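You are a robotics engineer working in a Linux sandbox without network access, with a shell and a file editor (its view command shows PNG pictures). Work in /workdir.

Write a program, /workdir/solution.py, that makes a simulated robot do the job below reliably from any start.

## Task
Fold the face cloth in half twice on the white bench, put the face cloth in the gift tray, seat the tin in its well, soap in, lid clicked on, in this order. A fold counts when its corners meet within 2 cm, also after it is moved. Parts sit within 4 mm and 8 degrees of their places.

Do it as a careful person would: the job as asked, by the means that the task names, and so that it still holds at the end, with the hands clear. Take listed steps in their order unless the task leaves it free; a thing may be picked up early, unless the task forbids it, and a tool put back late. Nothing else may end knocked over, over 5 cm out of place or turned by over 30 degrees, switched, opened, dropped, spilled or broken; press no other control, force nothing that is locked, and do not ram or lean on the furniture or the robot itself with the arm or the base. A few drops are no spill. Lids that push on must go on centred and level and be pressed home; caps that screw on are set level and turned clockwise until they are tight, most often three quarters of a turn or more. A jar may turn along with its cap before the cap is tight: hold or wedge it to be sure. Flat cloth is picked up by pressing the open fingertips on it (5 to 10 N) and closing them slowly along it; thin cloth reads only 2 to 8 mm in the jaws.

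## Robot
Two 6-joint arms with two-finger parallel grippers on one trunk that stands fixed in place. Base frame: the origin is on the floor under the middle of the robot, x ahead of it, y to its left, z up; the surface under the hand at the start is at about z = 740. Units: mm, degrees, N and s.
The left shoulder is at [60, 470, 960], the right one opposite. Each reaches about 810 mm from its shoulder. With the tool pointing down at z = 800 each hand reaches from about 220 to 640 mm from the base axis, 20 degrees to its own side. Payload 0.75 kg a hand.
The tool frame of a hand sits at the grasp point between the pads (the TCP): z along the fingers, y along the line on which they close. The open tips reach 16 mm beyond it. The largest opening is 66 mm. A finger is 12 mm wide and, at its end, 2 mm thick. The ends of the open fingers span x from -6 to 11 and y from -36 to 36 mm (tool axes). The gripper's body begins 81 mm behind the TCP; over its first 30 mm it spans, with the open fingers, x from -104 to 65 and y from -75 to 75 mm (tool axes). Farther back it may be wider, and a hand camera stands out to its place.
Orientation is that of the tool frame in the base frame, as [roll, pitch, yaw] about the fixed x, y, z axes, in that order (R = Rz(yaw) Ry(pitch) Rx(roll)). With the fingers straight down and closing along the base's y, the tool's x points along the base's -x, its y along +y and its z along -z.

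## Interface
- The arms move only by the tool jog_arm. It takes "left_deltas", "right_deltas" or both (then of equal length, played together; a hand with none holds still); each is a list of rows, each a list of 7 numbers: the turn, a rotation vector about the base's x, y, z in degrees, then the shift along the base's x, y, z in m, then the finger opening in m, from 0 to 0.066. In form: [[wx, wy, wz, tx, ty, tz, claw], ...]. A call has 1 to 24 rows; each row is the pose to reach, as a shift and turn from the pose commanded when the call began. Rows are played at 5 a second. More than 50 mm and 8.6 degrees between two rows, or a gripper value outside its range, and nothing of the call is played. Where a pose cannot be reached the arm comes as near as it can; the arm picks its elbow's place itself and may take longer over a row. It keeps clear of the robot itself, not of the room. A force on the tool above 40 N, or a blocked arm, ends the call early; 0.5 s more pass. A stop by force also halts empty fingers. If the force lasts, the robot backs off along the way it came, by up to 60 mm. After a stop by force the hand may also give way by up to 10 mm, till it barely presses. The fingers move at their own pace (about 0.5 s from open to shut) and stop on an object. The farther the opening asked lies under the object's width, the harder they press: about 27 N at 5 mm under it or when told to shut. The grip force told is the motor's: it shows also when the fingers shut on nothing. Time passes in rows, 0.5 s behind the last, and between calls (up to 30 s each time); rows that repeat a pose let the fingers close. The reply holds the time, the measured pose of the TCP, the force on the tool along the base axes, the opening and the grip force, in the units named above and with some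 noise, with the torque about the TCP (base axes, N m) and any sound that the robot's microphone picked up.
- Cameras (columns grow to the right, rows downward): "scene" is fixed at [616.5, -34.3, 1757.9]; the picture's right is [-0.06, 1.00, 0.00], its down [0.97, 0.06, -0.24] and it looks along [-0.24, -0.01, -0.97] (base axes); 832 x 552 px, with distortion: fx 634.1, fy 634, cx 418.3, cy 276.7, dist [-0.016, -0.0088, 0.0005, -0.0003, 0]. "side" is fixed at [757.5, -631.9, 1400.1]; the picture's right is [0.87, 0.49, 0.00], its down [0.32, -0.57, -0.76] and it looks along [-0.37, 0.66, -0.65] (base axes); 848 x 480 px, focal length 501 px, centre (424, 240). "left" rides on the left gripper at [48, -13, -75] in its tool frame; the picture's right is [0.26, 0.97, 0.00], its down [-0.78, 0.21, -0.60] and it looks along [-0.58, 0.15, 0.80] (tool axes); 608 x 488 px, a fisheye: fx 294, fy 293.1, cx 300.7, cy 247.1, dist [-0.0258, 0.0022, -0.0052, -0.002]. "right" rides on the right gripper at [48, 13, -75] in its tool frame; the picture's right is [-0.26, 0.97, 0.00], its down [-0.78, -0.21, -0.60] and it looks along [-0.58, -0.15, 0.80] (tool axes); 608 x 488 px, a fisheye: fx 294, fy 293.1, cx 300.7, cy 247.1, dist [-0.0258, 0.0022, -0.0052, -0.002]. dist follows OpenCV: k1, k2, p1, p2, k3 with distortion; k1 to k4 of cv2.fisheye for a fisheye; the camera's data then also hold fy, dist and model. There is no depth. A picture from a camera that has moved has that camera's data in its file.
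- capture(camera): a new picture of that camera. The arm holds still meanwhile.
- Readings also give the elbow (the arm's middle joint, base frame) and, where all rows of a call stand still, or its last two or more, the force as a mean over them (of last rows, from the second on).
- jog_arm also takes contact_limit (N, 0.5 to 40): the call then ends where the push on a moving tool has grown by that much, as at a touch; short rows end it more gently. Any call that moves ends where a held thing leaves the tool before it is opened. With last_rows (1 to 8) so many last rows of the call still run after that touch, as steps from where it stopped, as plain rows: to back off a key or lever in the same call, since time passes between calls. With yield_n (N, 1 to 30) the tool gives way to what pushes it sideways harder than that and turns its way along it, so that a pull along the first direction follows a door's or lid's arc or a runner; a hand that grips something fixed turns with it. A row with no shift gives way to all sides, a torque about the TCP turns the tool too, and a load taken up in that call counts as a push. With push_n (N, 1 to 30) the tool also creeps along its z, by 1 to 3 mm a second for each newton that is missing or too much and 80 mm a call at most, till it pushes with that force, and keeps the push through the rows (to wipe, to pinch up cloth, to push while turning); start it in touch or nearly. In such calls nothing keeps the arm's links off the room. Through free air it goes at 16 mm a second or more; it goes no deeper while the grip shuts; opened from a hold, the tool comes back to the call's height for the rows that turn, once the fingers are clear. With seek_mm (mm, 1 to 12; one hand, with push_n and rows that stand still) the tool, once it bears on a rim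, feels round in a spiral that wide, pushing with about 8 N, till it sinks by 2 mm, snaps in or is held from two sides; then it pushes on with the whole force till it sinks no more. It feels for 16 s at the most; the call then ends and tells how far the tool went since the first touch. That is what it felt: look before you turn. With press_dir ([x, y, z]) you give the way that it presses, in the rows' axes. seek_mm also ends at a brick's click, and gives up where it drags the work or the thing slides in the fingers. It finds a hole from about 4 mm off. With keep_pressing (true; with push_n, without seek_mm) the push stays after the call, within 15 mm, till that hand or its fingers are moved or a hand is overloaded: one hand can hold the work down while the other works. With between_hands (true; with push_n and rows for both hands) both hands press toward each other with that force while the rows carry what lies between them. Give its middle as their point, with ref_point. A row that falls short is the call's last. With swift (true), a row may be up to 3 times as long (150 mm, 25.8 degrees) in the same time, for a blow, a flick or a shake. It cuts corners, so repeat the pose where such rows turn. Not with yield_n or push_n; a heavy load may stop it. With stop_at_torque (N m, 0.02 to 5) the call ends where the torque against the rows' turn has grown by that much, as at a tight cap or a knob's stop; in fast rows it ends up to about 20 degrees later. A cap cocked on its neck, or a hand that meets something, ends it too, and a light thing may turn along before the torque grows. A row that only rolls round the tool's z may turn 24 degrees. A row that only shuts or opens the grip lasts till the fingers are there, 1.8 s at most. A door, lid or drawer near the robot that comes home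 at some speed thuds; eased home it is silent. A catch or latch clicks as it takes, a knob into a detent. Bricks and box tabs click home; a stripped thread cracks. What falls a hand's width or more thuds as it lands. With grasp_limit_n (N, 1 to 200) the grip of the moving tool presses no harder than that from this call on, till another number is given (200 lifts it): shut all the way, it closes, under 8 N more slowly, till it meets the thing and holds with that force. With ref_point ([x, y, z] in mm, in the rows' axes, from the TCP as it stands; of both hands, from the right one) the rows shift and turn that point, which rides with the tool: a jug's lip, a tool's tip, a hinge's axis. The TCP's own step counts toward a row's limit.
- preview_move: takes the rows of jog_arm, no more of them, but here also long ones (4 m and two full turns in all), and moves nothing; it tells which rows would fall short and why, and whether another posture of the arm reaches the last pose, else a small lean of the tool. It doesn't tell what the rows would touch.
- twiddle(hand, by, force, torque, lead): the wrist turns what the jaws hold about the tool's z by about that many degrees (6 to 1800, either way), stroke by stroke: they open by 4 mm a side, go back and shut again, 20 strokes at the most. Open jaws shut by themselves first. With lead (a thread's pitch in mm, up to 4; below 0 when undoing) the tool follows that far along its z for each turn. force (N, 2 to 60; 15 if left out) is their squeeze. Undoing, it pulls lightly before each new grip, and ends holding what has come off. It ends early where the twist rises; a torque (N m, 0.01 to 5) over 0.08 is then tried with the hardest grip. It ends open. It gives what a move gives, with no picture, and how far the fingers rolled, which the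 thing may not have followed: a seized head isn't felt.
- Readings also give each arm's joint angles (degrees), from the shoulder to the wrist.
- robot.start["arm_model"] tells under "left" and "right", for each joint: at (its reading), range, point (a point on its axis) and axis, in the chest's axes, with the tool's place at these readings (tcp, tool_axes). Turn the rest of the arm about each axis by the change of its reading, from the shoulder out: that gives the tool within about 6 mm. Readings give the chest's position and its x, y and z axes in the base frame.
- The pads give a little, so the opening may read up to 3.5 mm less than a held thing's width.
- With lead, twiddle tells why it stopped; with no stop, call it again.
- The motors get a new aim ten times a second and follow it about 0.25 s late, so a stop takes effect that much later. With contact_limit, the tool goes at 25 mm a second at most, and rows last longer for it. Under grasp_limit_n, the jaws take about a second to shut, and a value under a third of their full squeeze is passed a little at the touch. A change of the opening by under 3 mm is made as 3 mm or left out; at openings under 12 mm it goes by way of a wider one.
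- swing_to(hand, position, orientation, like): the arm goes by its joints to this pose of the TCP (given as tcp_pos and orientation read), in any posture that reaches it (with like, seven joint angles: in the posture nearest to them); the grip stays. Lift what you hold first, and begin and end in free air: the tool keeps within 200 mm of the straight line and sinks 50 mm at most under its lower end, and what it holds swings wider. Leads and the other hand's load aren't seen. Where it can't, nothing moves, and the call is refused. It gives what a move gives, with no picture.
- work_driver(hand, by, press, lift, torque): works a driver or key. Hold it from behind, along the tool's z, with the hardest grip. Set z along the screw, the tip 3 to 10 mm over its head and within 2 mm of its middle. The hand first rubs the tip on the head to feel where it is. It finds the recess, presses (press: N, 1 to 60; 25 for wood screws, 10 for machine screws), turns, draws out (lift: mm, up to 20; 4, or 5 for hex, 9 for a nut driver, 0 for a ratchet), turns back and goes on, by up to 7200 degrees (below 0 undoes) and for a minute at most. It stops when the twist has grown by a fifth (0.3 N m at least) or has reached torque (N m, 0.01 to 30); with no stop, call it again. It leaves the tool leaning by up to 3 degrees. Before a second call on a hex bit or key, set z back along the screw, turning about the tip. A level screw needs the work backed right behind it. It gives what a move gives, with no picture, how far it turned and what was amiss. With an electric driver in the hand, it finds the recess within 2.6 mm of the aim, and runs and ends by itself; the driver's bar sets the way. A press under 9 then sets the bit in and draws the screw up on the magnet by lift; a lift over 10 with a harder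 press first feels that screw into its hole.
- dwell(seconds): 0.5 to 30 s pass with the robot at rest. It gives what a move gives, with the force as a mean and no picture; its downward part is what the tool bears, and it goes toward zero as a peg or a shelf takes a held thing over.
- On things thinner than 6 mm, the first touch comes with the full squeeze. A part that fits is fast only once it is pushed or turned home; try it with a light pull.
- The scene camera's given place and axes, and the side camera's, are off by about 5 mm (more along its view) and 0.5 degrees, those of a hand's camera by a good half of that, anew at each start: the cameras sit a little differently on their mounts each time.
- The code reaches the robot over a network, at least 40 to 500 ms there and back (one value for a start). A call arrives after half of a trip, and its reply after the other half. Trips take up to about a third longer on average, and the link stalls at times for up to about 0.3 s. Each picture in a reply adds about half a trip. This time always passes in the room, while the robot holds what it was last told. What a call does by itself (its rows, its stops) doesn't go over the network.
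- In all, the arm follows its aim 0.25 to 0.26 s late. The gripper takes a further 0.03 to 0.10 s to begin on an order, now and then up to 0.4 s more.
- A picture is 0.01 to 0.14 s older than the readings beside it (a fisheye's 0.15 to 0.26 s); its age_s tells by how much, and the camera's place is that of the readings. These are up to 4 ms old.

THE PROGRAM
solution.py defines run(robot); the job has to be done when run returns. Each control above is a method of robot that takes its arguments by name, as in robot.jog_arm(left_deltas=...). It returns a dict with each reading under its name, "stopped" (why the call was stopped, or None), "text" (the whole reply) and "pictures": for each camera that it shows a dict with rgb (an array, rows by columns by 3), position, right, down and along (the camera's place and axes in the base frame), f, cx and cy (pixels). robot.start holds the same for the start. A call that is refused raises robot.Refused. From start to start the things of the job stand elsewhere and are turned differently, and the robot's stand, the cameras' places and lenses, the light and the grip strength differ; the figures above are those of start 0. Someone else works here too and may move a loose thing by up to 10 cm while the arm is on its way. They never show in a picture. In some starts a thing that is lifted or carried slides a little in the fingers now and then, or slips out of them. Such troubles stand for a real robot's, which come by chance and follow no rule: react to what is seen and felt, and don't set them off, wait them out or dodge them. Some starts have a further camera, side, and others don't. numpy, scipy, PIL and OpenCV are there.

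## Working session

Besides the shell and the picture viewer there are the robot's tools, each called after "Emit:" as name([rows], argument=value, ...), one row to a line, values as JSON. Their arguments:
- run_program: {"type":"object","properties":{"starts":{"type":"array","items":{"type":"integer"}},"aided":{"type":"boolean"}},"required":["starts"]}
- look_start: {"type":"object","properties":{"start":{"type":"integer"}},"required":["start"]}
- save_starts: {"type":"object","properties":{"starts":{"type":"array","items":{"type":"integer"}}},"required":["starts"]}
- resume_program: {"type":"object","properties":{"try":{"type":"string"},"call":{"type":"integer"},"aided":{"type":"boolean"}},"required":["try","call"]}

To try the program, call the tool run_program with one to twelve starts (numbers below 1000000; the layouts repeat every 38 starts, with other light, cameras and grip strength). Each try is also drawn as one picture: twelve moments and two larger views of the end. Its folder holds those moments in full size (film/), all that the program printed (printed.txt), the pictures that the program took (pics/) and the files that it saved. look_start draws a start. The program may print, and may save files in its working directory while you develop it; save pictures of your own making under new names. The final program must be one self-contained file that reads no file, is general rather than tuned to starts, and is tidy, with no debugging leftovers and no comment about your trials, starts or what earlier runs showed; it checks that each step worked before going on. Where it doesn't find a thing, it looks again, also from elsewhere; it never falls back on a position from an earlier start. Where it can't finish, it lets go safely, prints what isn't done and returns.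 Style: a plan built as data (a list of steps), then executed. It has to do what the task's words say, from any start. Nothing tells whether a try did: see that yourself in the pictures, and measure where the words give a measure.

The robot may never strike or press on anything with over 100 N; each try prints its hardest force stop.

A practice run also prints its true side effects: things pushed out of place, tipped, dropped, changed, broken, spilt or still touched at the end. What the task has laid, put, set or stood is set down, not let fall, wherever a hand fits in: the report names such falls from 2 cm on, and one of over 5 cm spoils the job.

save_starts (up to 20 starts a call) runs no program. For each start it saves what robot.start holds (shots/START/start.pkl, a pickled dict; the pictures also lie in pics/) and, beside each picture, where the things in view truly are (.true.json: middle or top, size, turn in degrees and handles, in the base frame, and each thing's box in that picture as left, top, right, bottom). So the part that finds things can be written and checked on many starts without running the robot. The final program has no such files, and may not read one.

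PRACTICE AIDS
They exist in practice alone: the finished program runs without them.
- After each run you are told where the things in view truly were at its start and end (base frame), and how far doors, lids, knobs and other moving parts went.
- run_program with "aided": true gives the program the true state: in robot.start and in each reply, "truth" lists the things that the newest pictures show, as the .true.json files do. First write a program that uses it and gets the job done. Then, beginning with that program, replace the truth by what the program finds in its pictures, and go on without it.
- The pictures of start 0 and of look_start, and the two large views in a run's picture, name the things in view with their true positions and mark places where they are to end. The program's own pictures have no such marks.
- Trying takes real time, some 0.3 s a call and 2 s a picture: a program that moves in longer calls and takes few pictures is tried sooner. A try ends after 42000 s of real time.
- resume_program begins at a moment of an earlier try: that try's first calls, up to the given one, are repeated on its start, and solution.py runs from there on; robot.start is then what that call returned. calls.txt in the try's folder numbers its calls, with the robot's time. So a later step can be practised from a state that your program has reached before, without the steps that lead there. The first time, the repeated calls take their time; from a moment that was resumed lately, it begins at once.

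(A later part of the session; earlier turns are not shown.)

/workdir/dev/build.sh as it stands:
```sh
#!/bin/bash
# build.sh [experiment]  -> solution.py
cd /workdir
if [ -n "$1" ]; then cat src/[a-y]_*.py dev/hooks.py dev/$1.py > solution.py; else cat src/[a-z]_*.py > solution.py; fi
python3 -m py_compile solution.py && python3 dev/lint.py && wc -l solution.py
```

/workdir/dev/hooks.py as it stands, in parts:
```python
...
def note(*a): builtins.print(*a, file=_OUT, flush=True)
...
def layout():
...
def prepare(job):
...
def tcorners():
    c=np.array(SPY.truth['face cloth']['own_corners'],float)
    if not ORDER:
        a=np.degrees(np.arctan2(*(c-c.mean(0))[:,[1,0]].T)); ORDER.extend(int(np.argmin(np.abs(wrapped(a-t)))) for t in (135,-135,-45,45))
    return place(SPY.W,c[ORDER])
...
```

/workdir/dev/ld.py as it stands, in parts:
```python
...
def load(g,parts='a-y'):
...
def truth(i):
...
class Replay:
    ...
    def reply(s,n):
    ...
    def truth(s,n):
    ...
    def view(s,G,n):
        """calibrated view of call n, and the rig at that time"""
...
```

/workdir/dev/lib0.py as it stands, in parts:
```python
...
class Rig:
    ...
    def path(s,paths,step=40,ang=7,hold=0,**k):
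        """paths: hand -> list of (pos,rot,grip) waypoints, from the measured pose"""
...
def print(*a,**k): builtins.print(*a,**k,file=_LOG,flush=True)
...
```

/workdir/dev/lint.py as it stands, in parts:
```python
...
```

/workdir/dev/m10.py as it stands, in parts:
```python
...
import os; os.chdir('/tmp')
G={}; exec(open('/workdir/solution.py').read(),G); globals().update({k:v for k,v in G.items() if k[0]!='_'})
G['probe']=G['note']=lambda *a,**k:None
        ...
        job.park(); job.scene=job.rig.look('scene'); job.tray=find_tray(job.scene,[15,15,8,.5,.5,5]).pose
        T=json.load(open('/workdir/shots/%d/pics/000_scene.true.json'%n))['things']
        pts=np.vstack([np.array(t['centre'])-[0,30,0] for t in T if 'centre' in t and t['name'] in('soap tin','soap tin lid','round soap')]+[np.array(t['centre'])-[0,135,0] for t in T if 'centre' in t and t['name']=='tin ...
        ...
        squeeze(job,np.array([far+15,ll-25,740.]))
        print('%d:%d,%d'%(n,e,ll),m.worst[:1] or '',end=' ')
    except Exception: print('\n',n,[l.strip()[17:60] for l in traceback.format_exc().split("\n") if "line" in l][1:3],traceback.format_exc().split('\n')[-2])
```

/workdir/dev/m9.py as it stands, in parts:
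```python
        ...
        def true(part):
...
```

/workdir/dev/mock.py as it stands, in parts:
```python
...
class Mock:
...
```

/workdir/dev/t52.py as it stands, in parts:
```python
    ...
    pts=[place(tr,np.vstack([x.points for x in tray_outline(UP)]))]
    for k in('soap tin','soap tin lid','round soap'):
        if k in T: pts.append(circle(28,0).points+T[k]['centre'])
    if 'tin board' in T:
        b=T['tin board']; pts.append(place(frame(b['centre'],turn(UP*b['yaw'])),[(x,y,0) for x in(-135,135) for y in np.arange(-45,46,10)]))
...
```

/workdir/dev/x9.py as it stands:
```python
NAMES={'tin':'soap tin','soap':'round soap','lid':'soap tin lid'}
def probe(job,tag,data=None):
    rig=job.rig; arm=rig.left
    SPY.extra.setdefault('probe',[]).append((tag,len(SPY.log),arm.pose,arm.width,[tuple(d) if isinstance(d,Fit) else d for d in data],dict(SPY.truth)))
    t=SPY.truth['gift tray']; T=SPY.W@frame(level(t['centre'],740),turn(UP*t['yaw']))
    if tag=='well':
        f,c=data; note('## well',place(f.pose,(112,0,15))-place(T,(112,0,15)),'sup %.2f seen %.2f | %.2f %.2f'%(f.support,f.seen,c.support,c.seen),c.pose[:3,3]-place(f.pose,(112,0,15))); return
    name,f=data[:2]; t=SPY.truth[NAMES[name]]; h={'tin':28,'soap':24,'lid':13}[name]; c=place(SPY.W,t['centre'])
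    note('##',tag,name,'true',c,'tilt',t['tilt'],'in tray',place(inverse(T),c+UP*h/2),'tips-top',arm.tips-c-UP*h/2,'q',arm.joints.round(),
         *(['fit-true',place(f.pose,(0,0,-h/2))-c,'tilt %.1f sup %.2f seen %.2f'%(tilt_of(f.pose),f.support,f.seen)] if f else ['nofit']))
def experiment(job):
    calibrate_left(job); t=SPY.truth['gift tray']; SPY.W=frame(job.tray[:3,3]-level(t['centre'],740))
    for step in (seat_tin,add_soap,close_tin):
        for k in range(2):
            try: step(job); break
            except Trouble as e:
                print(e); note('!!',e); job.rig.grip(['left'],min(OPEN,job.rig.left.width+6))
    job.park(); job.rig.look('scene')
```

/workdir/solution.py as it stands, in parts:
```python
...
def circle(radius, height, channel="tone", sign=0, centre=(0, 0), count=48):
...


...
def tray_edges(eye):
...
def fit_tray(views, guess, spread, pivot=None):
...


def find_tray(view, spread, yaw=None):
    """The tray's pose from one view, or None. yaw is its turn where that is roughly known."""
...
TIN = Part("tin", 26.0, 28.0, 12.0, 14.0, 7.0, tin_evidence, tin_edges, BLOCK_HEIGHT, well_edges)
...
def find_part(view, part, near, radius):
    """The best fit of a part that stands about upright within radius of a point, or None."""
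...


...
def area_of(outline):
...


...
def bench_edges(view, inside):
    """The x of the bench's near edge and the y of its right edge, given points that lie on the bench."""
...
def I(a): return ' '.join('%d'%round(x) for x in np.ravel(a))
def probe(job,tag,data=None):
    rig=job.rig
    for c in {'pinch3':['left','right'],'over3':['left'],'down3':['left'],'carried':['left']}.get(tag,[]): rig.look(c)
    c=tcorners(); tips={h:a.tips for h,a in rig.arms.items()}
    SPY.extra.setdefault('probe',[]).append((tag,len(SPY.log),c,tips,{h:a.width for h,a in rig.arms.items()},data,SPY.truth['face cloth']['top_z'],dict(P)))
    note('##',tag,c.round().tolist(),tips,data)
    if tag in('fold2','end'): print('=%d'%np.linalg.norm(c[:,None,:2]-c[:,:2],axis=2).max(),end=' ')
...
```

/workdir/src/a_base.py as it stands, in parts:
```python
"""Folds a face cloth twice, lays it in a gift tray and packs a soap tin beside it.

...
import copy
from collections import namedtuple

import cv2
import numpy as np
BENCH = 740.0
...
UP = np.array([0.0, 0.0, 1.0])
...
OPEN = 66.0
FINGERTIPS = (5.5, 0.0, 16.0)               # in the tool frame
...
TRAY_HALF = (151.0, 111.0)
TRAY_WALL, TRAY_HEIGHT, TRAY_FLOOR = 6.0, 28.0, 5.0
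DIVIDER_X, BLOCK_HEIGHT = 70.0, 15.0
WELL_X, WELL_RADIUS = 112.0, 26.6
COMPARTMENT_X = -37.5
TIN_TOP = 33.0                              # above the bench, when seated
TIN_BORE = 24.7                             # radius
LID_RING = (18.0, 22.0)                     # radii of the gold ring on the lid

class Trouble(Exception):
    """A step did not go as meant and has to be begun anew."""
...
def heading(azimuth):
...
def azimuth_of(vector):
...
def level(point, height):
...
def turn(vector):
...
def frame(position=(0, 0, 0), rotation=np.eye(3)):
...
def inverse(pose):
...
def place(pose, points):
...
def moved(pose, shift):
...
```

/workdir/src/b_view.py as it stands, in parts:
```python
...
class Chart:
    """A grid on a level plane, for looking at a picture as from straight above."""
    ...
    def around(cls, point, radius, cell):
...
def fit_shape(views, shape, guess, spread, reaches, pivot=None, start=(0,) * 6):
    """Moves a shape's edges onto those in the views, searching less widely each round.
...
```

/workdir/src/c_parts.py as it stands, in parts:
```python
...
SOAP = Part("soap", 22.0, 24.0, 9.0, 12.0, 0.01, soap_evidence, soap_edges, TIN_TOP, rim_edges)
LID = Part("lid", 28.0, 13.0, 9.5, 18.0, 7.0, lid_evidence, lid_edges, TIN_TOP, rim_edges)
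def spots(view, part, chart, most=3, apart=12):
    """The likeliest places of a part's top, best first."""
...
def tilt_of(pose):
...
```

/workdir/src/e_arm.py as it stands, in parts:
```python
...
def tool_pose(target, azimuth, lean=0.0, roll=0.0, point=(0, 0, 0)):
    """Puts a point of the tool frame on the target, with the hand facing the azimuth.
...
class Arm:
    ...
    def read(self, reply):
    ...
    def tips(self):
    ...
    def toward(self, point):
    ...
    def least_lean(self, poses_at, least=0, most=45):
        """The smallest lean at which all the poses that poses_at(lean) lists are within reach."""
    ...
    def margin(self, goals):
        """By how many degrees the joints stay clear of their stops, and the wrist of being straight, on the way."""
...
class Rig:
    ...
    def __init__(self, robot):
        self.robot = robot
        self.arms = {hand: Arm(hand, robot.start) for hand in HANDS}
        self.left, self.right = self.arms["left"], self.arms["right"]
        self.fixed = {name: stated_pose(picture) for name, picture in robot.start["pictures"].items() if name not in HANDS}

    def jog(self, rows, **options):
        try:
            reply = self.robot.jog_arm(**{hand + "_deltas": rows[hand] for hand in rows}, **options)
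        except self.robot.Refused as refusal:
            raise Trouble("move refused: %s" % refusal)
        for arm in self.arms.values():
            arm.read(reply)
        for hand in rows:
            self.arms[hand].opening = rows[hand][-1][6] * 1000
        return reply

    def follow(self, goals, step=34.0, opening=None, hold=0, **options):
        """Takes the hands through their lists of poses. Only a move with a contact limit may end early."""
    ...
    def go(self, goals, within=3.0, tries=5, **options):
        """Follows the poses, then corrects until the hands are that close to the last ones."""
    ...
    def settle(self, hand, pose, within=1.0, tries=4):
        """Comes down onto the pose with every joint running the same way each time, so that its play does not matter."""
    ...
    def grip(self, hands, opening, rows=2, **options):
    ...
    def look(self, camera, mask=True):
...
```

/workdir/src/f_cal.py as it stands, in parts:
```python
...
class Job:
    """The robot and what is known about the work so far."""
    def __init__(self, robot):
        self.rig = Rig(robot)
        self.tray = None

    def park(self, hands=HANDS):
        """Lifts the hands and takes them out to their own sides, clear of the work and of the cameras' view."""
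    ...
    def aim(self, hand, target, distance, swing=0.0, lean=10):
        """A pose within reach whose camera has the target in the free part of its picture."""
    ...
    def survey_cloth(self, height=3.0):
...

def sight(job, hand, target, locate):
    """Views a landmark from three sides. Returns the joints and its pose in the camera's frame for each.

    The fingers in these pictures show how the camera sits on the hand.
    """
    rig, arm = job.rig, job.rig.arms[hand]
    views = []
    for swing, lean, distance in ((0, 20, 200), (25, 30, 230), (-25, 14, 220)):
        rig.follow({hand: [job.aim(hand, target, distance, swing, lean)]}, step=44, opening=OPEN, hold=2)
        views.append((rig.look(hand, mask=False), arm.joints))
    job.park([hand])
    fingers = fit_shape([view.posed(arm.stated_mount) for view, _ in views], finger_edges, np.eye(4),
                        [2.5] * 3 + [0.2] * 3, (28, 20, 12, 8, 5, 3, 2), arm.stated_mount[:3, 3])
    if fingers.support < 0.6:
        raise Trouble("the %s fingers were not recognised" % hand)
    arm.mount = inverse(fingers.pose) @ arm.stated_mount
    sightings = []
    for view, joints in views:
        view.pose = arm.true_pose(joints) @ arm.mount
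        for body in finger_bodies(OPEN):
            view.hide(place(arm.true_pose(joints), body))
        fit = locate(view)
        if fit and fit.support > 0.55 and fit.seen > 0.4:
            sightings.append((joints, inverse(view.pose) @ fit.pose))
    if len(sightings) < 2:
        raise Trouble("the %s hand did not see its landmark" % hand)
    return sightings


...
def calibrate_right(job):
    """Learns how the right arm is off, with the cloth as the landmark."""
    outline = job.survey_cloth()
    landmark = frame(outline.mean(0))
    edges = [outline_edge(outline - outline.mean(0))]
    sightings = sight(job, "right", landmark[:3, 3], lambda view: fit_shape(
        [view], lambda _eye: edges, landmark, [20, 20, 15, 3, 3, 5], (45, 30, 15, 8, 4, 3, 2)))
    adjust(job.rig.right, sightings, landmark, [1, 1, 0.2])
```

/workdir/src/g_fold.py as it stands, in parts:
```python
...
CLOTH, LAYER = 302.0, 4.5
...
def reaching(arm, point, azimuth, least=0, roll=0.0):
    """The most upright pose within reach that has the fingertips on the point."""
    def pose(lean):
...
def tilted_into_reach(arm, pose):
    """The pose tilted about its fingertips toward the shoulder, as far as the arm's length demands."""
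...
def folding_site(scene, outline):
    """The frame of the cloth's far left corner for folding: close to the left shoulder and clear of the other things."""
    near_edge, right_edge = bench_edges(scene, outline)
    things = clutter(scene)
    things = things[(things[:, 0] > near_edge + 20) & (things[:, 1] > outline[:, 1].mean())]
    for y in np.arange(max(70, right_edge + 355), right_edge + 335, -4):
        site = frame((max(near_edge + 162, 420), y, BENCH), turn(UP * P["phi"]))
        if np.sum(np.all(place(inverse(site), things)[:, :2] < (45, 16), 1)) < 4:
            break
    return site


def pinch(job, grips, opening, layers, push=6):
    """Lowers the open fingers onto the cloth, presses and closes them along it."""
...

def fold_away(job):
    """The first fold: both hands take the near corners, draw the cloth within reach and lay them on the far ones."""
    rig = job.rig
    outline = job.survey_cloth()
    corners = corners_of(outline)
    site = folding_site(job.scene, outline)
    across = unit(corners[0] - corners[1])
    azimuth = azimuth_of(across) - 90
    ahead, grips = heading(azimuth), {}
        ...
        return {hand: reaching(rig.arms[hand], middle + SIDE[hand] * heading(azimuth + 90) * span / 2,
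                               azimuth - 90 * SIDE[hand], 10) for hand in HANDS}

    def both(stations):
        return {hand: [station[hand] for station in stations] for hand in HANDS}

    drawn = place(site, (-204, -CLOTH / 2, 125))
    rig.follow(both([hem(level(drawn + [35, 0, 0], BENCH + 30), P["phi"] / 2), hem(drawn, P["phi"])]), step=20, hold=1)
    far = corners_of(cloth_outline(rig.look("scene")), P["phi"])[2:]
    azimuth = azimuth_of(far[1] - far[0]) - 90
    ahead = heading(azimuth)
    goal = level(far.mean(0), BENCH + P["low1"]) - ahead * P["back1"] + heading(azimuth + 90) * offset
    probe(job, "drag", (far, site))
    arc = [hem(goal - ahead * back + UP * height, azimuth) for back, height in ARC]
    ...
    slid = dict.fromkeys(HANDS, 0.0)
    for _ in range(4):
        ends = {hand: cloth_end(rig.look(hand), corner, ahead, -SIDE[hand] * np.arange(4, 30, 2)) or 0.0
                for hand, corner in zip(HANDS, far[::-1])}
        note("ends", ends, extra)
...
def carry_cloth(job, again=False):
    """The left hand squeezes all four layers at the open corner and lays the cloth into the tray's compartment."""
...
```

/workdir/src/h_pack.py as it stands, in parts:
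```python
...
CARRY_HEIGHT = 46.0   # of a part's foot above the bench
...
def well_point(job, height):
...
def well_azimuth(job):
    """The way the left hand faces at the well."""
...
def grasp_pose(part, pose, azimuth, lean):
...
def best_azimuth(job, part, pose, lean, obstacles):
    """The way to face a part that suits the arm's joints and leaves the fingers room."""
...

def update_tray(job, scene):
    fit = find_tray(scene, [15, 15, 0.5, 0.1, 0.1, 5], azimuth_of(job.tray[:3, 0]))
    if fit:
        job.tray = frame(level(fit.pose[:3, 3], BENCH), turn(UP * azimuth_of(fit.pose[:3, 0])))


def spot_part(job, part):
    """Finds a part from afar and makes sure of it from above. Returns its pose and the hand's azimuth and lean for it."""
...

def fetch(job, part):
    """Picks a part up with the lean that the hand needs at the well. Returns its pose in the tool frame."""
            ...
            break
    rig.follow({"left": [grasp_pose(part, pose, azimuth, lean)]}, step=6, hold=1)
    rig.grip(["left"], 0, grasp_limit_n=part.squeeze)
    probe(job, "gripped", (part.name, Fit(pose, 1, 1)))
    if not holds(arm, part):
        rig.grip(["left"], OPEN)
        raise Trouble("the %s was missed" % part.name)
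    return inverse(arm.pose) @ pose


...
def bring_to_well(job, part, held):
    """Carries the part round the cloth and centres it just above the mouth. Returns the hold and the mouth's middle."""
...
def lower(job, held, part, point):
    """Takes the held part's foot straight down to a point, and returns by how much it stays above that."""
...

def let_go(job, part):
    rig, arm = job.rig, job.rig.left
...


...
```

View /workdir/dev/img/a.png

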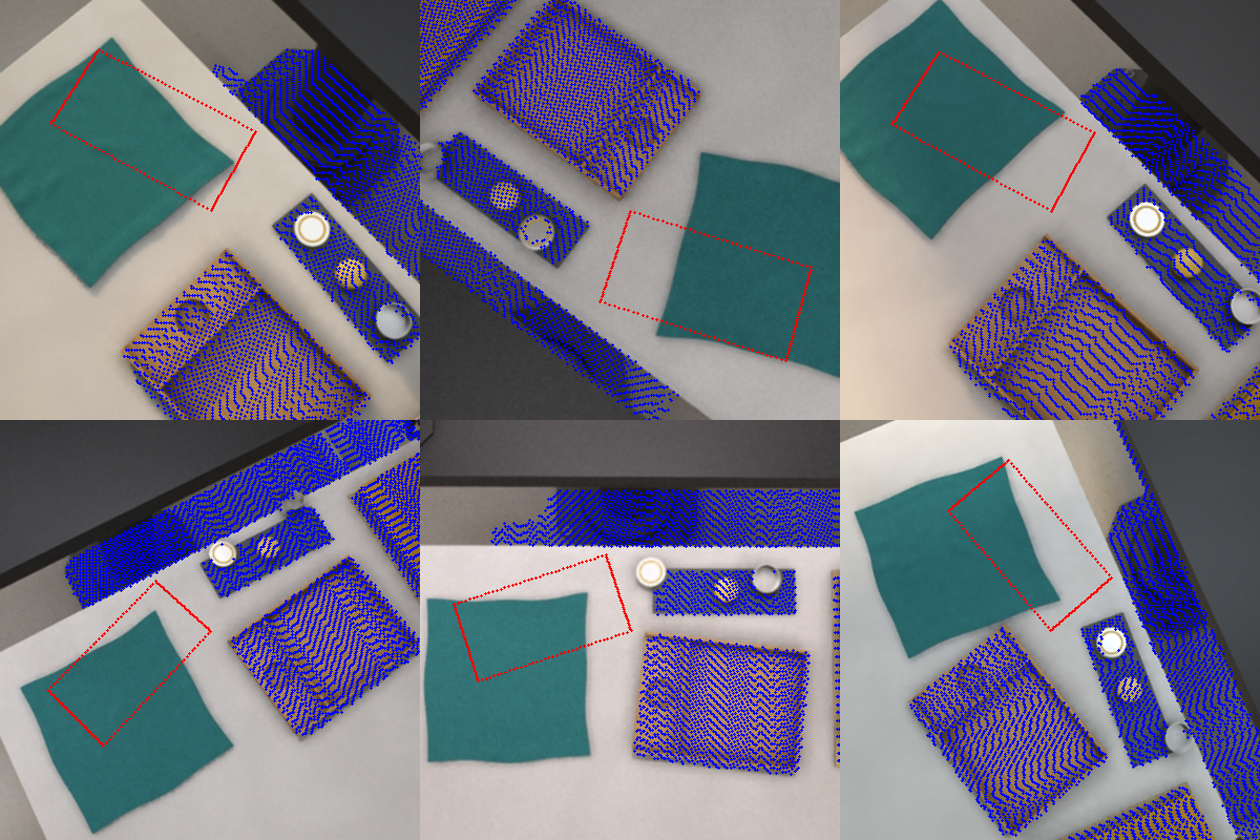

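```bash
cd /workdir; sed -i 's/phi=18/phi=0/; s/max(near_edge + 162, 420)/max(near_edge + 166, 425)/' src/g_fold.py
for r in runs/021_*; do echo $r $(cat $r/printed.txt); done; grep -h -A12 "## held lid" runs/021_start8/out.txt | cut -c1-170 | tail -32
cat > dev/t54.py <<'EOF'
from ld import *
load(globals())
for run in sorted(glob.glob('runs/021_*')):
    R=Replay(run[5:]); print(run[14:],end=': ')
    for p in R.d['extra']['probe']:
        if p[0]!='seated': continue
        v,rig=R.view(globals(),p[1]); tray=p[4][2][0]; top=place(tray,(WELL_X,0,TIN_TOP)); name=p[4][0]
        rim=fit_shape([v],rim_edges,frame(top),[1,1,2,2,2,.01],(6,4,3,2)); q=place(inverse(tray),rim.pose[:3,3])-(WELL_X,0,TIN_TOP)
        s=spots(v,SOAP,Chart.around(top-UP,60,1.0),1); l=spots(v,LID,Chart.around(top+UP*4,60,1.0),1)
        print(name,'rim %.2f'%rim.support,q.round(1),'%.1f'%tilt_of(rim.pose),'S',[(x-top)[:2].round() for x in s],'L',[(x-top)[:2].round() for x in l],'tray %.2f'%p[4][2][1],end=' | ')
    print()
EOF
python3 dev/t54.py | sed 's/array//g; s/  */ /g'
```

```text
runs/021_start0 short 1.3 tin [-0.4 -0.6 0.1] 0.5 short 2.1 short 0.1 lid [-0. 0. 4.6] 0.5 lid [0.1 0.1 4.5] 0.3 lid [-0.6 -0.7 3.3] 0.3
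runs/021_start14 short 2.2 tin [ 0.5 1.5 -0. ] 0.7 the soap has moved short 0.2 short 1.0 lid [1. 0.4 4.4] 0.2 lid [ 0.2 -0.6 3.3] 0.4 lid [-0.7 -1.2 3.4] 0.2
runs/021_start20 short 0.6 tin [-0. 0.5 -0.6] 0.6 short 1.0 short 6.2 lid [9.6 3.3 8.6] 20.2 lid [-1.4 0.5 4.5] 0.3 lid [-0.9 0.1 3. ] 0.3
runs/021_start37 short 0.6 tin [ 1.2 0.6 -0.4] 0.7 short 3.2 short 0.4 lid [-0.1 1. 4.2] 0.2 lid [-1.1 -0.3 3.3] 0.4 lid [-0.9 -0.5 3.2] 0.4
runs/021_start8 short 0.7 tin [ 0.8 1.2 -0.3] 0.9 short -0.4 short -0.3 lid [-0.7 -0.4 4.5] 0.6 lid [-0.4 -0.7 4.4] 0.4 lid [-0.7 -0.1 3.2] 0.4
runs/021_start9 short 1.0 tin [-0.3 0.2 0. ] 0.8 short 0.7 the lid was not found the lid was not found
## held lid true [581.9  81.1 797. ] tilt 2 in tray [109.8  -0.4  63.5] tips-top [ 0.   0.3 -7.5] q [37. 55. 52. -3. 49. -2.] fit-true [-0.4  0.5  1.3] tilt 2.1 sup 0.89 
## well [-1.   0.2  0.8] sup 0.81 seen 0.30 | 0.93 0.37 [-0.4  0.2 17.9]
65 jog_arm t 120.8  l n9 [581.3  81.6 793.6] F[-4.2  3.7  5.2] w56.1 
66 jog_arm t 123.5  l n10 [577.4  81.  794.5] F[0.5 0.8 2.8] w56.1 
67 jog_arm t 126.2  l n10 [580.1  81.3 798.5] F[-1.3  1.5  2. ] w56.1 
68 capture left
## held lid true [581.9  79.1 784. ] tilt 1 in tray [111.8  -0.6  50.5] tips-top [ 0.1 -0.3 -7.3] q [37. 56. 54. -0. 45. -3.] fit-true [-0.3 -0.   1.5] tilt 1.2 sup 0.89 
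miss [ 0.3 -0.1  5.3] 1.2279573363501395 tray 0.75 [0.4 0.  0.3]
69 jog_arm t 128.6  l n6 [579.2  81.4 787. ] F[ 4.3 -1.6  2.5] w55.8 
70 capture left
## held lid true [580.9  79.1 773. ] tilt 6 in tray [111.6  -1.6  39.5] tips-top [ 0.5 -0.4 -7.8] q [37. 56. 57. -1. 41. -3.] fit-true [-0.   0.   1.1] tilt 6.4 sup 0.88 
71 jog_arm t 130.3  l n3 [579.3  81.9 786.5] F[ 1.2 -0.4  1.9] w62.9 
## opened lid true [580.9  79.1 771. ] tilt 0 in tray [111.6  -1.6  37.5] tips-top [ 0.8 -0.1 -6.3] q [37. 56. 56. -1. 41. -3.] nofit
72 jog_arm t 131.8  l n4 [578.9  81.1 802.9] F[ 0.7 -1.8 -4.2] w62.9 
73 jog_arm t 133.1  l n3 [583.6  77.  846.1] F[-13.    9.7   0.1] w66.0 
74 capture left
## seated lid true [580.9  79.1 771. ] tilt 0 in tray [111.6  -1.6  37.5] tips-top [ 3.7 -4.  53.5] q [37. 56. 43. -0. 59. -3.] fit-true [0.4 0.8 0.9] tilt 0.5 sup 0.94 s
75 jog_arm t 137.3  l n2 [584.4  76.9 846.5] F[-8.5  6.   0.8] w0.0 
76 jog_arm t 139.8  l n9 [582.4  81.3 804.3] F[1.4 0.  3.1] w0.0 
77 jog_arm t 142.5  l n10 [580.5  82.  798.6] F[ 1.2 -1.3  3.1] w0.0 
78 jog_arm t 143.8  l n3 [581.2  81.3 795.6] F[-2.6  2.4  5. ] w0.0 
79 jog_arm t 147.3 {'push_n': 13.634103239769235, 'press_dir': [-0.4189836990688926, 0.3135676124847208, -0.8521314524855772]} l n14 [579.3  82.4 794.6] F[10.1 -5.4 14.9]
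['time: 147.3'] ['stopped', 'text', 'time', 'truth', 'pictures']
0: tin rim 0.93 [-0.4 -0.6 0.1] 0.3 S [] L [([-3., -8.])] tray 0.93 | soap rim 1.00 [-0.5 -0.6 0.1] 0.2 S [([-3., 2.])] L [] tray 0.83 | lid rim 0.34 [-0.6 -1. 1.7] 1.3 S [] L [([0., 0.])] tray 0.89 | lid rim 0.36 [-0. -0.7 1.1] 1.6 S [] L [([0., 0.])] tray 0.93 | lid rim 0.42 [-0. -3. 3.1] 4.6 S [] L [([-1., 1.])] tray 0.94 | 
14: tin rim 0.92 [0.5 1.3 0.3] 0.2 S [] L [([ 1., -9.])] tray 0.94 | soap rim 1.00 [-0.2 -0.3 0.2] 0.3 S [([-1., 3.])] L [] tray 0.84 | lid rim 0.38 [-0.1 -0.7 2.2] 0.6 S [] L [([ 0., -1.])] tray 0.98 | lid rim 0.35 [-0.6 -1.5 0.3] 1.1 S [] L [([-1., 0.])] tray 0.98 | lid rim 0.33 [-0.1 -2.8 1.6] 1.2 S [] L [([-2., 1.])] tray 0.95 | 
20: tin rim 0.93 [-0.1 0.4 -0.4] 0.1 S [] L [([-11., 6.])] tray 0.85 | soap rim 0.99 [ 0.2 -0. -0.1] 0.1 S [([-3., 1.])] L [] tray 0.74 | lid rim 0.49 [ 0.2 -0.1 2.1] 3.4 S [] L [([ 10., -10.])] tray 0.81 | lid rim 0.34 [-0.9 -1. 2. ] 1.1 S [] L [([0., 1.])] tray 0.88 | lid rim 0.37 [-0.8 -2. 2.1] 1.9 S [] L [([-1., 1.])] tray 0.82 | 
37: tin rim 0.92 [ 1.1 0.4 -0. ] 0.1 S [] L [] tray 0.99 | soap rim 1.00 [-0.1 0.8 0. ] 0.2 S [([-2., 2.])] L [] tray 0.89 | lid rim 0.38 [-0.1 -1.3 3.7] 1.9 S [] L [([1., 0.])] tray 1.00 | lid rim 0.44 [-0.2 -2.1 2.1] 4.3 S [] L [([-1., 2.])] tray 0.99 | lid rim 0.42 [ 0.1 -2.3 1.9] 3.3 S [] L [([-1., 2.])] tray 0.99 | 
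8: tin rim 0.91 [0.6 1. 0.1] 0.1 S [] L [] tray 1.00 | soap rim 0.98 [-0.5 -0.4 0.1] 0.6 S [([-2., 2.])] L [] tray 0.87 | lid rim 0.36 [-0.4 -1.8 1.6] 0.5 S [] L [([0., 1.])] tray 1.00 | lid rim 0.38 [-0.8 -1.7 1.2] 1.1 S [] L [([-1., 0.])] tray 1.00 | lid rim 0.44 [-0.3 -2.3 2.5] 3.7 S [] L [([-1., 1.])] tray 1.00 | 
9: tin rim 0.86 [-0.4 0. 0.4] 0.2 S [] L [([-2., -9.])] tray 0.98 | soap rim 0.93 [-0.4 -0.5 0.2] 0.6 S [([-3., 1.])] L [] tray 0.82 | 
```

```bash
cd /workdir; python3 - <<'EOF'
p='/workdir/src/h_pack.py'; s=open(p).read()
a=s.index('def update_tray'); b=s.index('def fetch')
s=s[:a]+'''def likely_spots(job, part, scene):
    """Where the part may be: where it was let go, where the scene camera sees its like, and what a look along the bench shows."""
    if part.name in job.let_go_at:
        yield job.let_go_at.pop(part.name)
    for spot in spots(scene, part, Chart(BENCH + part.height + 3, 2.0), 5, 40):
        yield spot
    for y in np.arange(-140, 281, 140) + job.tray[1, 3]:
        target = np.array([job.near_edge + 90, y, BENCH + part.height + 3])
        job.rig.follow({"left": [job.aim("left", target, 190)]}, step=44, opening=OPEN, hold=2)
        yield from spots(job.rig.look("left"), part, Chart.around(target, 170, 1.5), 2, 40)


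def spot_part(job, part):
    """Finds a part from afar and makes sure of it from above. Returns its pose and the hand's azimuth and lean for it."""
    rig, arm = job.rig, job.rig.left
    job.park()
    scene = rig.look("scene")
    update_tray(job, scene)
    lean = 3 + arm.least_lean(lambda lean: [tool_pose(well_point(job, height), well_azimuth(job), lean, point=FINGERTIPS)
                                            for height in (15, 90)], 15)
    others = [spot for each in (SOAP, LID) if each is not part
              for spot in spots(scene, each, Chart(BENCH + each.height + 3, 2.0), 1)]
    walls = place(job.tray, np.vstack([edge.points for edge in tray_edges(UP)[5:]]))
    obstacles = np.vstack([walls] + [circle(LID.radius, 0).points + spot for spot in others])
    for spot in likely_spots(job, part, scene):
        note("spot", spot)
        if spot[0] < job.near_edge or any(np.linalg.norm((spot - other)[:2]) < 25 for other in others):
            continue
        above = moved(grasp_pose(part, frame(spot), best_azimuth(job, part, frame(spot), lean, obstacles), lean), UP * 85)
        if arm.margin([above]) < -20:
            continue
        rig.follow({"left": [above]}, step=44, opening=OPEN, hold=2)
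        fit = find_part(rig.look("left"), part, spot, 60)
        probe(job, "spot", (part.name, fit))
        if fit:
            return fit.pose, best_azimuth(job, part, fit.pose, lean, obstacles), lean
    raise Trouble("the %s was not found" % part.name)


'''+s[b:]
s=s.replace('''    rig.follow({"left": [grasp_pose(part, pose, azimuth, lean)]}, step=6, hold=1)
    rig.grip(["left"], 0, grasp_limit_n=part.squeeze)
''','''    grasp = grasp_pose(part, pose, azimuth, lean)
    rig.follow({"left": [grasp]}, step=6, hold=1)
    rig.grip(["left"], 0, grasp_limit_n=part.squeeze)
''')
s=s.replace('''        rig.grip(["left"], OPEN)
        raise Trouble("the %s was missed" % part.name)
''','''        raise Trouble("the %s was missed" % part.name)
    job.way_back = {"left": [moved(grasp, UP * CARRY_HEIGHT), grasp]}
''')
a=s.index('def let_go')
s=s[:a]+'''def let_go(job, part, held):
    rig, arm = job.rig, job.rig.left
    job.way_back, job.let_go_at[part.name] = {}, place(arm.pose, held[:3, 3])
    rig.grip(["left"], min(2 * part.radius + 7, OPEN), 3)
    probe(job, "opened", (part.name, None))
    rig.follow({"left": [moved(arm.pose, UP * 22)]}, step=7)


def press(job, force, rows):
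    """Pushes down with the shut left hand. Its wrist gives outward under load, so the push is aimed inward."""
    arm = job.rig.left
    slant = np.radians(75 - np.linalg.norm((arm.tips - arm.shoulder)[:2]) / 15)
    direction = -UP * np.cos(slant) - heading(arm.toward(arm.tips)) * np.sin(slant)
    job.rig.grip(["left"], 0, rows, push_n=float(max(force * np.cos(slant), 1)), press_dir=direction.tolist())


def view_well(job):
    """A close view of the well, and the pose that the top of the seated tin has in it."""
    rig = job.rig
    for _ in range(3):
        rig.follow({"left": [reaching(rig.left, well_point(job, 80), well_azimuth(job), 20)]}, opening=OPEN, hold=2)
        view = rig.look("left")
        tray = fit_tray([view], job.tray, [4, 4, 1.5, 0.5, 0.5, 1.5], well_point(job, BLOCK_HEIGHT))
        if tray.support > 0.55:
            return view, tray.pose @ frame((WELL_X, 0, TIN_TOP))
        job.park()
        update_tray(job, rig.look("scene"))
    raise Trouble("the well was not found")


def rim_in_place(view, seat):
    rim = fit_shape([view], rim_edges, seat, [1, 1, 2, 2, 2, 0.01], (6, 4, 3, 2))
    note("rim", rim.support, rim.pose[:3, 3] - seat[:3, 3], tilt_of(rim.pose))
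    return rim.support > 0.6 and np.linalg.norm(rim.pose[:3, 3] - seat[:3, 3]) < 3.5 and tilt_of(rim.pose) < 5


def lid_on_tin(job):
    """The lid's pose, and how far its top is from where it is when clicked on. None where it does not lie on the tin."""
    view, seat = view_well(job)
    fit = find_part(view, LID, place(seat, UP * LID_RISE), 20)
    probe(job, "seated", ("lid", fit))
    if fit is None or np.linalg.norm(fit.pose[:3, 3] - seat[:3, 3]) > 16:
        return None
    note("lid", fit.pose[:3, 3] - place(seat, UP * LID_RISE), tilt_of(fit.pose))
    return fit.pose, fit.pose[:3, 3] - place(seat, UP * LID_RISE)


def seat_tin(job):
    held = fetch(job, TIN)
    for _ in range(4):
        held, mouth = bring_to_well(job, TIN, held)
        short = lower(job, held, TIN, mouth - UP * (BLOCK_HEIGHT - TRAY_FLOOR + 1))
        note("short", short)
        if short > 4.5:
            job.rig.grip(["left"], 0, 6, push_n=8, press_dir=[0, 0, -1], seek_mm=4)
        if place(job.rig.left.pose @ held, -UP * TIN.height)[2] < mouth[2] - 6:
            return let_go(job, TIN, held)
    raise Trouble("the tin does not go into its well")


def tin_is_seated(job):
    return rim_in_place(*view_well(job))


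def add_soap(job):
    """Sinks the soap into the tin until the fingertips are just above the rim, and lets it go."""
    arm, held = job.rig.left, fetch(job, SOAP)
    for _ in range(4):
        held, mouth = bring_to_well(job, SOAP, held)
        depth = arm.tips[2] - place(arm.pose @ held, -UP * SOAP.height)[2] - 3.5
        short = lower(job, held, SOAP, mouth - UP * depth)
        note("short", short, depth)
        if short < depth - 5:
            return let_go(job, SOAP, held)
    raise Trouble("the soap does not go into the tin")


def soap_is_in(job):
    view, seat = view_well(job)
    found = spots(view, SOAP, Chart.around(seat[:3, 3], 60, 1.0), 1)
    return rim_in_place(view, seat) and any(np.linalg.norm(spot - seat[:3, 3]) < 8 for spot in found)


def set_lid(job):
    held = fetch(job, LID)
    for _ in range(5):
        held, mouth = bring_to_well(job, LID, held)
        short = lower(job, held, LID, mouth - UP * 5)
        note("short", short)
        if short < 2.5:
            return let_go(job, LID, held)
    raise Trouble("the lid does not go over the rim")


def lid_is_set(job):
    return lid_on_tin(job) is not None


def click_lid(job):
    """Presses on the middle of the lid, harder and harder until it snaps. A lid that lies askew is only nudged level."""
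    rig, arm = job.rig, job.rig.left
    found = lid_on_tin(job)
    if found is None:
        raise Trouble("the lid is not on the tin")
    lid = found[0]
    touch = reaching(arm, lid[:3, 3] + UP * 5, well_azimuth(job), 12)
    rig.grip(["left"], 0, grasp_limit_n=200)
    rig.settle("left", touch, within=1.5)
    rig.follow({"left": [moved(touch, -UP * 6)]}, step=2)
    for force in (19, 26, 32) if tilt_of(lid) < 5 else (8,):
        press(job, force, 12)
        note("press", force, rig.sounds)
        if "snap" in rig.sounds:
            break
    press(job, 1, 8)
    rig.follow({"left": [moved(arm.pose, UP * 25)]}, step=7)


def lid_has_clicked(job):
    found = lid_on_tin(job)
    return found is not None and "snap" in job.rig.sounds and tilt_of(found[0]) < 5 and np.linalg.norm(found[1]) < 3.5
'''
s=s.replace('''def set_lid(job):
    held = fetch(job, LID)
''','''def set_lid(job):
    held, job.rig.sounds = fetch(job, LID), ""
''')
open(p,'w').write(s)

p='/workdir/src/a_base.py'; s=open(p).read()
s=s.replace('''LID_RING =''','''LID_RISE = 3.2                              # of the lid's top above the tin's, when clicked on
LID_RING =''')
open(p,'w').write(s)

p='/workdir/src/e_arm.py'; s=open(p).read()
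s=s.replace('''        self.left, self.right = self.arms["left"], self.arms["right"]
''','''        self.left, self.right = self.arms["left"], self.arms["right"]
        self.sounds = ""
''')
s=s.replace('''        for hand in rows:
            self.arms[hand].opening = rows[hand][-1][6] * 1000
''','''        for hand in rows:
            self.arms[hand].opening = rows[hand][-1][6] * 1000
        self.sounds += str(reply.get("heard") or "")
''')
open(p,'w').write(s)

p='/workdir/src/f_cal.py'; s=open(p).read()
s=s.replace('''        self.tray = None
''','''        self.tray = self.scene = self.near_edge = None
        self.way_back = {}    # for each hand that holds something: the poses above and at a place to put it down
        self.let_go_at = {}   # for each part that was taken to the well: where its top was left

    def let_go_safely(self):
        """Sets down what the hands hold, opens them and takes them away."""
        rig, way_back, self.way_back = self.rig, self.way_back, {}
        goals = {hand: [tilted_into_reach(rig.arms[hand], moved(rig.arms[hand].pose, UP * max(0, above[2, 3] - rig.arms[hand].pose[2, 3]))),
                        above, down] for hand, (above, down) in way_back.items()}
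        with suppress(Trouble):
            if any(rig.arms[hand].width > 2 for hand in goals):
                rig.follow(goals, step=16, hold=2)
        for hand, arm in rig.arms.items():
            with suppress(Trouble):
                rig.grip([hand], min(arm.width + 24, OPEN), 3)
                self.park([hand])
''')
s=s.replace('def sight(job','''def update_tray(job, scene):
    fit = find_tray(scene, [15, 15, 0.5, 0.1, 0.1, 5], azimuth_of(job.tray[:3, 0]))
    if fit:
        job.tray = frame(level(fit.pose[:3, 3], BENCH), turn(UP * azimuth_of(fit.pose[:3, 0])))


def sight(job''')
s=s.replace('''    landmark = frame(outline.mean(0))
''','''    job.near_edge = bench_edges(job.scene, outline)[0]
    landmark = frame(outline.mean(0))
''')
open(p,'w').write(s)
p='/workdir/src/a_base.py'; s=open(p).read()
s=s.replace('from collections import namedtuple\n','from collections import namedtuple\nfrom contextlib import suppress\n')
open(p,'w').write(s)

p='/workdir/src/g_fold.py'; s=open(p).read()
s=s.replace('''def fold_away(job):''','''def lies_as(outline, length, breadth):
    """Whether the outline is about that of a rectangle of this size."""
    sides = sorted(cv2.minAreaRect(outline[:, :2].astype(np.float32))[1], reverse=True)
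    note("size", sides, area_of(outline) / (length * breadth))
    return np.all(np.abs(np.subtract(sides, (length, breadth)) - 5) < 28) and area_of(outline) > 0.8 * length * breadth


def cloth_is_halved(job):
    return lies_as(job.survey_cloth(6.0), CLOTH, CLOTH / 2)


def cloth_is_quartered(job):
    return lies_as(job.survey_cloth(10.0), CLOTH / 2, CLOTH / 2)


def cloth_is_in_tray(job):
    outline = job.survey_cloth(15.0)
    update_tray(job, job.scene)
    inside = np.abs(place(inverse(job.tray), outline)[:, :2] - (COMPARTMENT_X, 0)) < (DIVIDER_X - COMPARTMENT_X + 3, TRAY_HALF[1] - 3)
    return inside.all() and lies_as(outline, CLOTH / 2, CLOTH / 2)


def fold_away(job):''')
open(p,'w').write(s)
EOF
cat > src/y_plan.py <<'EOF'


# ---------------------------------------------------------------- the plan

Step = namedtuple("Step", "name action check tries")

PLAN = [
    Step("get to know the left arm", calibrate_left, None, 4),
    Step("get to know the right arm", calibrate_right, None, 4),
    Step("fold the cloth once", fold_away, cloth_is_halved, 1),
    Step("fold the cloth a second time", fold_across, cloth_is_quartered, 1),
    Step("lay the cloth in the tray", carry_cloth, cloth_is_in_tray, 1),
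    Step("seat the tin in its well", seat_tin, tin_is_seated, 5),
    Step("put the soap in the tin", add_soap, soap_is_in, 5),
    Step("set the lid on the tin", set_lid, lid_is_set, 5),
    Step("click the lid on", click_lid, lid_has_clicked, 4),
]


def carry_out(job, step):
    """Tries a step until its check is passed, and tells whether it was."""
    for _ in range(step.tries):
        try:
            step.action(job)
            if step.check is None or step.check(job):
                return True
            print("%s: the result is not right" % step.name)
        except Trouble as trouble:
            print("%s: %s" % (step.name, trouble))
            job.let_go_safely()
    return False


def run(robot):
    job, to_do = Job(robot), list(PLAN)
    while to_do and carry_out(job, to_do[0]):
        to_do.pop(0)
    job.let_go_safely()
    print("Not done: %s." % "; ".join(step.name for step in to_do) if to_do else "All done.")
EOF
python3 - <<'EOF'
p='/workdir/dev/hooks.py'; s=open(p).read()
s=s[:s.index('def probe(job')]+'''NAMES={'tin':'soap tin','soap':'round soap','lid':'soap tin lid'}
LOOKS={}
def probe(job,tag,data=None):
    rig=job.rig
    if tag in('spot','hover','gripped','held','well','opened','seated'):
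        arm=rig.left; SPY.extra.setdefault('parts',[]).append((tag,len(SPY.log),arm.pose,arm.width,[tuple(d) if isinstance(d,Fit) else d for d in data],dict(SPY.truth)))
        if tag=='well' or NAMES[data[0]] not in SPY.truth: return
        t=SPY.truth['gift tray']; T=SPY.W@frame(level(t['centre'],740),turn(UP*t['yaw']))
        name,f=data[:2]; t=SPY.truth[NAMES[name]]; h={'tin':28,'soap':24,'lid':13}[name]; c=place(SPY.W,t['centre'])
        note('##',tag,name,'true',c,'tilt',t['tilt'],'in tray',place(inverse(T),c+UP*h/2),'tips-top',arm.tips-c-UP*h/2,
             *(['fit-true',place(f.pose,(0,0,-h/2))-c,'tilt %.1f sup %.2f seen %.2f'%(tilt_of(f.pose),f.support,f.seen)] if f else ['nofit'])); return
    for c in LOOKS.get(tag,[]): rig.look(c)
    c=tcorners(); tips={h:a.tips for h,a in rig.arms.items()}
    SPY.extra.setdefault('probe',[]).append((tag,len(SPY.log),c,tips,{h:a.width for h,a in rig.arms.items()},data,SPY.truth['face cloth']['top_z'],dict(P)))
    note('##',tag,c.round().tolist(),tips,data)
    if tag in('fold2','carried','end'): print(tag[0]+'%d'%np.linalg.norm(c[:,None,:2]-c[:,:2],axis=2).max(),end=' ')
'''
open(p,'w').write(s)
EOF
cat > dev/x11.py <<'EOF'
LOOKS.update(pinch3=['left'],over3=['scene','left'],down3=['left'],carried=['left'])
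FIRST={0:{},2:dict(skew3=10),9:dict(lean3=20),5:{},37:{},17:{},1:{},7:{},8:{},14:{},21:dict(z3=-5),31:dict(d3=24)}
AGAIN=[dict(skew3=15,lean3=24),dict(d3=23),dict(skew3=20),dict(lean3=30)]
def experiment(job):
    n=layout(); base=dict(P); P.update(FIRST[n],variant=0); prepare(job)
    for step in PLAN[2:]:
        if not carry_out(job,step): print('FAILED',step.name); job.let_go_safely()
    v=list(FIRST).index(n)%4; P.update(base); P.update(AGAIN[v],variant=1+v); carry_cloth(job,True)
    job.park(); job.rig.look('scene')
EOF
cat > dev/m11.py <<'EOF'
import sys,json,traceback; sys.path.insert(0,'/workdir/dev'); from mock import *
import os; os.chdir('/tmp')
G={}; exec(open('/workdir/solution.py').read(),G); globals().update({k:v for k,v in G.items() if k[0]!='_'})
G['probe']=G['note']=lambda *a,**k:None
def rect(c,w,h,az=0):
    P=[c+heading(az)*a*w/2+heading(az+90)*b*h/2 for a,b in((-1,1),(-1,-1),(1,-1),(1,1),(-1,1))]
    return np.vstack([np.linspace(p,q,int(np.linalg.norm(q-p)),endpoint=False) for p,q in zip(P,P[1:])])
for n in map(int,sys.argv[1:]) if sys.argv[1:] else range(38):
    m=Mock(G,n); job=Job(m)
    try:
        job.park(); job.scene=job.rig.look('scene'); job.tray=find_tray(job.scene,[15,15,8,.5,.5,5]).pose; job.tray=frame(level(job.tray[:3,3],740),turn(UP*azimuth_of(job.tray[:3,0])))
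        T=json.load(open('/workdir/shots/%d/pics/000_scene.true.json'%n))['things']
        pts=np.vstack([np.array(t['centre'])-[0,28,0] for t in T if 'centre' in t and t['name'] in('soap tin','soap tin lid','round soap')]+[np.array(t['centre'])-[0,135,0] for t in T if 'centre' in t and t['name']=='tin board']+[place(job.tray,(151,-111,0))])
        G['clutter']=lambda v:np.repeat(pts,5,0)
        C=np.array([t for t in T if t['name']=='face cloth'][0]['own_corners'],float); o0=rect(C.mean(0),303,303,(azimuth_of(C[1]-C[0])+45)%90-45)
        s=folding_site(job.scene,o0); far,ll=s[:2,3]
        o1=rect(np.array([far-76,ll-151,743]),152,302); o2=rect(np.array([far-72,ll-86,743]),152,152); o3=rect(place(job.tray,(COMPARTMENT_X,0,10)),152,152,azimuth_of(job.tray[:3,0])+90)
        G['cloth_end']=lambda *a:0; ch=None
        for f,o,o_ in((fold_away,o0,o1),(fold_across,o1,o1),(carry_cloth,o2,o2))+(((lambda j:carry_cloth(j,True),o3,o3),) if 'again' in carry_cloth.__code__.co_varnames else ()):
            G['cloth_outline']=lambda v,h=3:o_; job.survey_cloth=lambda h=3,o=o:(job.park(),o)[1]; f(job); ch=ch or G.get('P',{}).pop('chosen',None)
        print('%d:%d,%d'%(n,far,ll),ch if ch and any(ch) else '',m.worst[:1] or '',end=' ')
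    except Exception: print('\n',n,[l.strip()[17:60] for l in traceback.format_exc().split("\n") if "line" in l][1:4],traceback.format_exc().split('\n')[-2])
EOF
dev/build.sh x11; python3 dev/m11.py
```

```text
UNDEFINED LOOKS in top
UNDEFINED probe in fold_away
UNDEFINED probe in fold_across
UNDEFINED probe in carry_cloth
UNDEFINED probe in spot_part
UNDEFINED probe in fetch
UNDEFINED probe in in_hand
UNDEFINED probe in sight_mouth
UNDEFINED probe in let_go
UNDEFINED probe in lid_on_tin
1565 solution.pyTraceback (most recent call last):
  File "<stdin>", line 2, in <module>
ValueError: substring not found
Traceback (most recent call last):
  File "/workdir/dev/m11.py", line 3, in <module>
    G={}; exec(open('/workdir/solution.py').read(),G); globals().update({k:v for k,v in G.items() if k[0]!='_'})
          ~~~~^^^^^^^^^^^^^^^^^^^^^^^^^^^^^^^^^^^^^^^
  File "<string>", line 1557, in <module>
NameError: name 'LOOKS' is not defined
```

```bash
cd /workdir; tail -2 dev/hooks.py; cat >> dev/hooks.py <<'EOF'
NAMES={'tin':'soap tin','soap':'round soap','lid':'soap tin lid'}
LOOKS={}
def probe(job,tag,data=None):
    rig=job.rig
    if tag in('spot','hover','gripped','held','well','opened','seated'):
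        arm=rig.left; SPY.extra.setdefault('parts',[]).append((tag,len(SPY.log),arm.pose,arm.width,[tuple(d) if isinstance(d,Fit) else d for d in data],dict(SPY.truth)))
        if tag=='well' or NAMES[data[0]] not in SPY.truth: return
        t=SPY.truth['gift tray']; T=SPY.W@frame(level(t['centre'],740),turn(UP*t['yaw']))
        name,f=data[:2]; t=SPY.truth[NAMES[name]]; h={'tin':28,'soap':24,'lid':13}[name]; c=place(SPY.W,t['centre'])
        note('##',tag,name,'true',c,'tilt',t['tilt'],'in tray',place(inverse(T),c+UP*h/2),'tips-top',arm.tips-c-UP*h/2,
             *(['fit-true',place(f.pose,(0,0,-h/2))-c,'tilt %.1f sup %.2f seen %.2f'%(tilt_of(f.pose),f.support,f.seen)] if f else ['nofit'])); return
    for c in LOOKS.get(tag,[]): rig.look(c)
    c=tcorners(); tips={h:a.tips for h,a in rig.arms.items()}
    SPY.extra.setdefault('probe',[]).append((tag,len(SPY.log),c,tips,{h:a.width for h,a in rig.arms.items()},data,SPY.truth['face cloth']['top_z'],dict(P)))
    note('##',tag,c.round().tolist(),tips,data)
    if tag in('fold2','carried','end'): print(tag[0]+'%d'%np.linalg.norm(c[:,None,:2]-c[:,:2],axis=2).max(),end=' ')
EOF
sed -i "s/LOOKS.update(pinch3/LOOKS.update(touch3=['left'],pinch3/" dev/x11.py; dev/build.sh x11; python3 dev/m11.py
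```

```text
    return place(SPY.W,c[ORDER])
def I(a): return ' '.join('%d'%round(x) for x in np.ravel(a))
1581 solution.py
0:436,54   1:425,-14  [(45, 'left', 0, 1, -2, 70, [408.0, -45.0, 764.0])] 2:442,70   3:442,54   4:444,70   5:492,70   6:448,34   7:454,10   8:454,2  [(45, 'left', 0, 1, -2, 70, [435.0, -27.0, 760.0])] 9:425,70   10:450,34   11:444,38   12:434,70   13:425,70   
 14 [']=lambda v,h=3:o_; job.survey_cloth=lambda ', 'line 1091, in fold_across', 'line 947, in reaching'] Trouble: out of the right hand's reach
15:440,22 (0, 0, -3)  16:444,54   17:425,-10   18:506,70   19:444,26   20:440,62   21:442,70   22:452,70   23:448,42   24:446,58   25:442,38   26:440,70   27:440,38   28:454,70   29:446,22   30:425,70   31:425,70   32:454,70   33:434,70   34:436,38   35:496,62   36:452,42   37:458,-30  [(45, 'left', 0, 1, -2, 63, [436.0, -53.0, 764.0])] 
```

```bash
cd /workdir; sed -i 's/max(70, right_edge + 355), right_edge + 335, -4/max(70, right_edge + 322), right_edge + 305, -4/' src/g_fold.py; dev/build.sh x11; python3 dev/m11.py 14 18 37 1
```

```text
1581 solution.py
14:492,86   18:506,70   37:458,-30  [(45, 'left', 0, 1, -2, 63, [436.0, -53.0, 764.0])] 1:425,-14  [(45, 'left', 0, 1, -2, 70, [408.0, -45.0, 764.0])] 
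```

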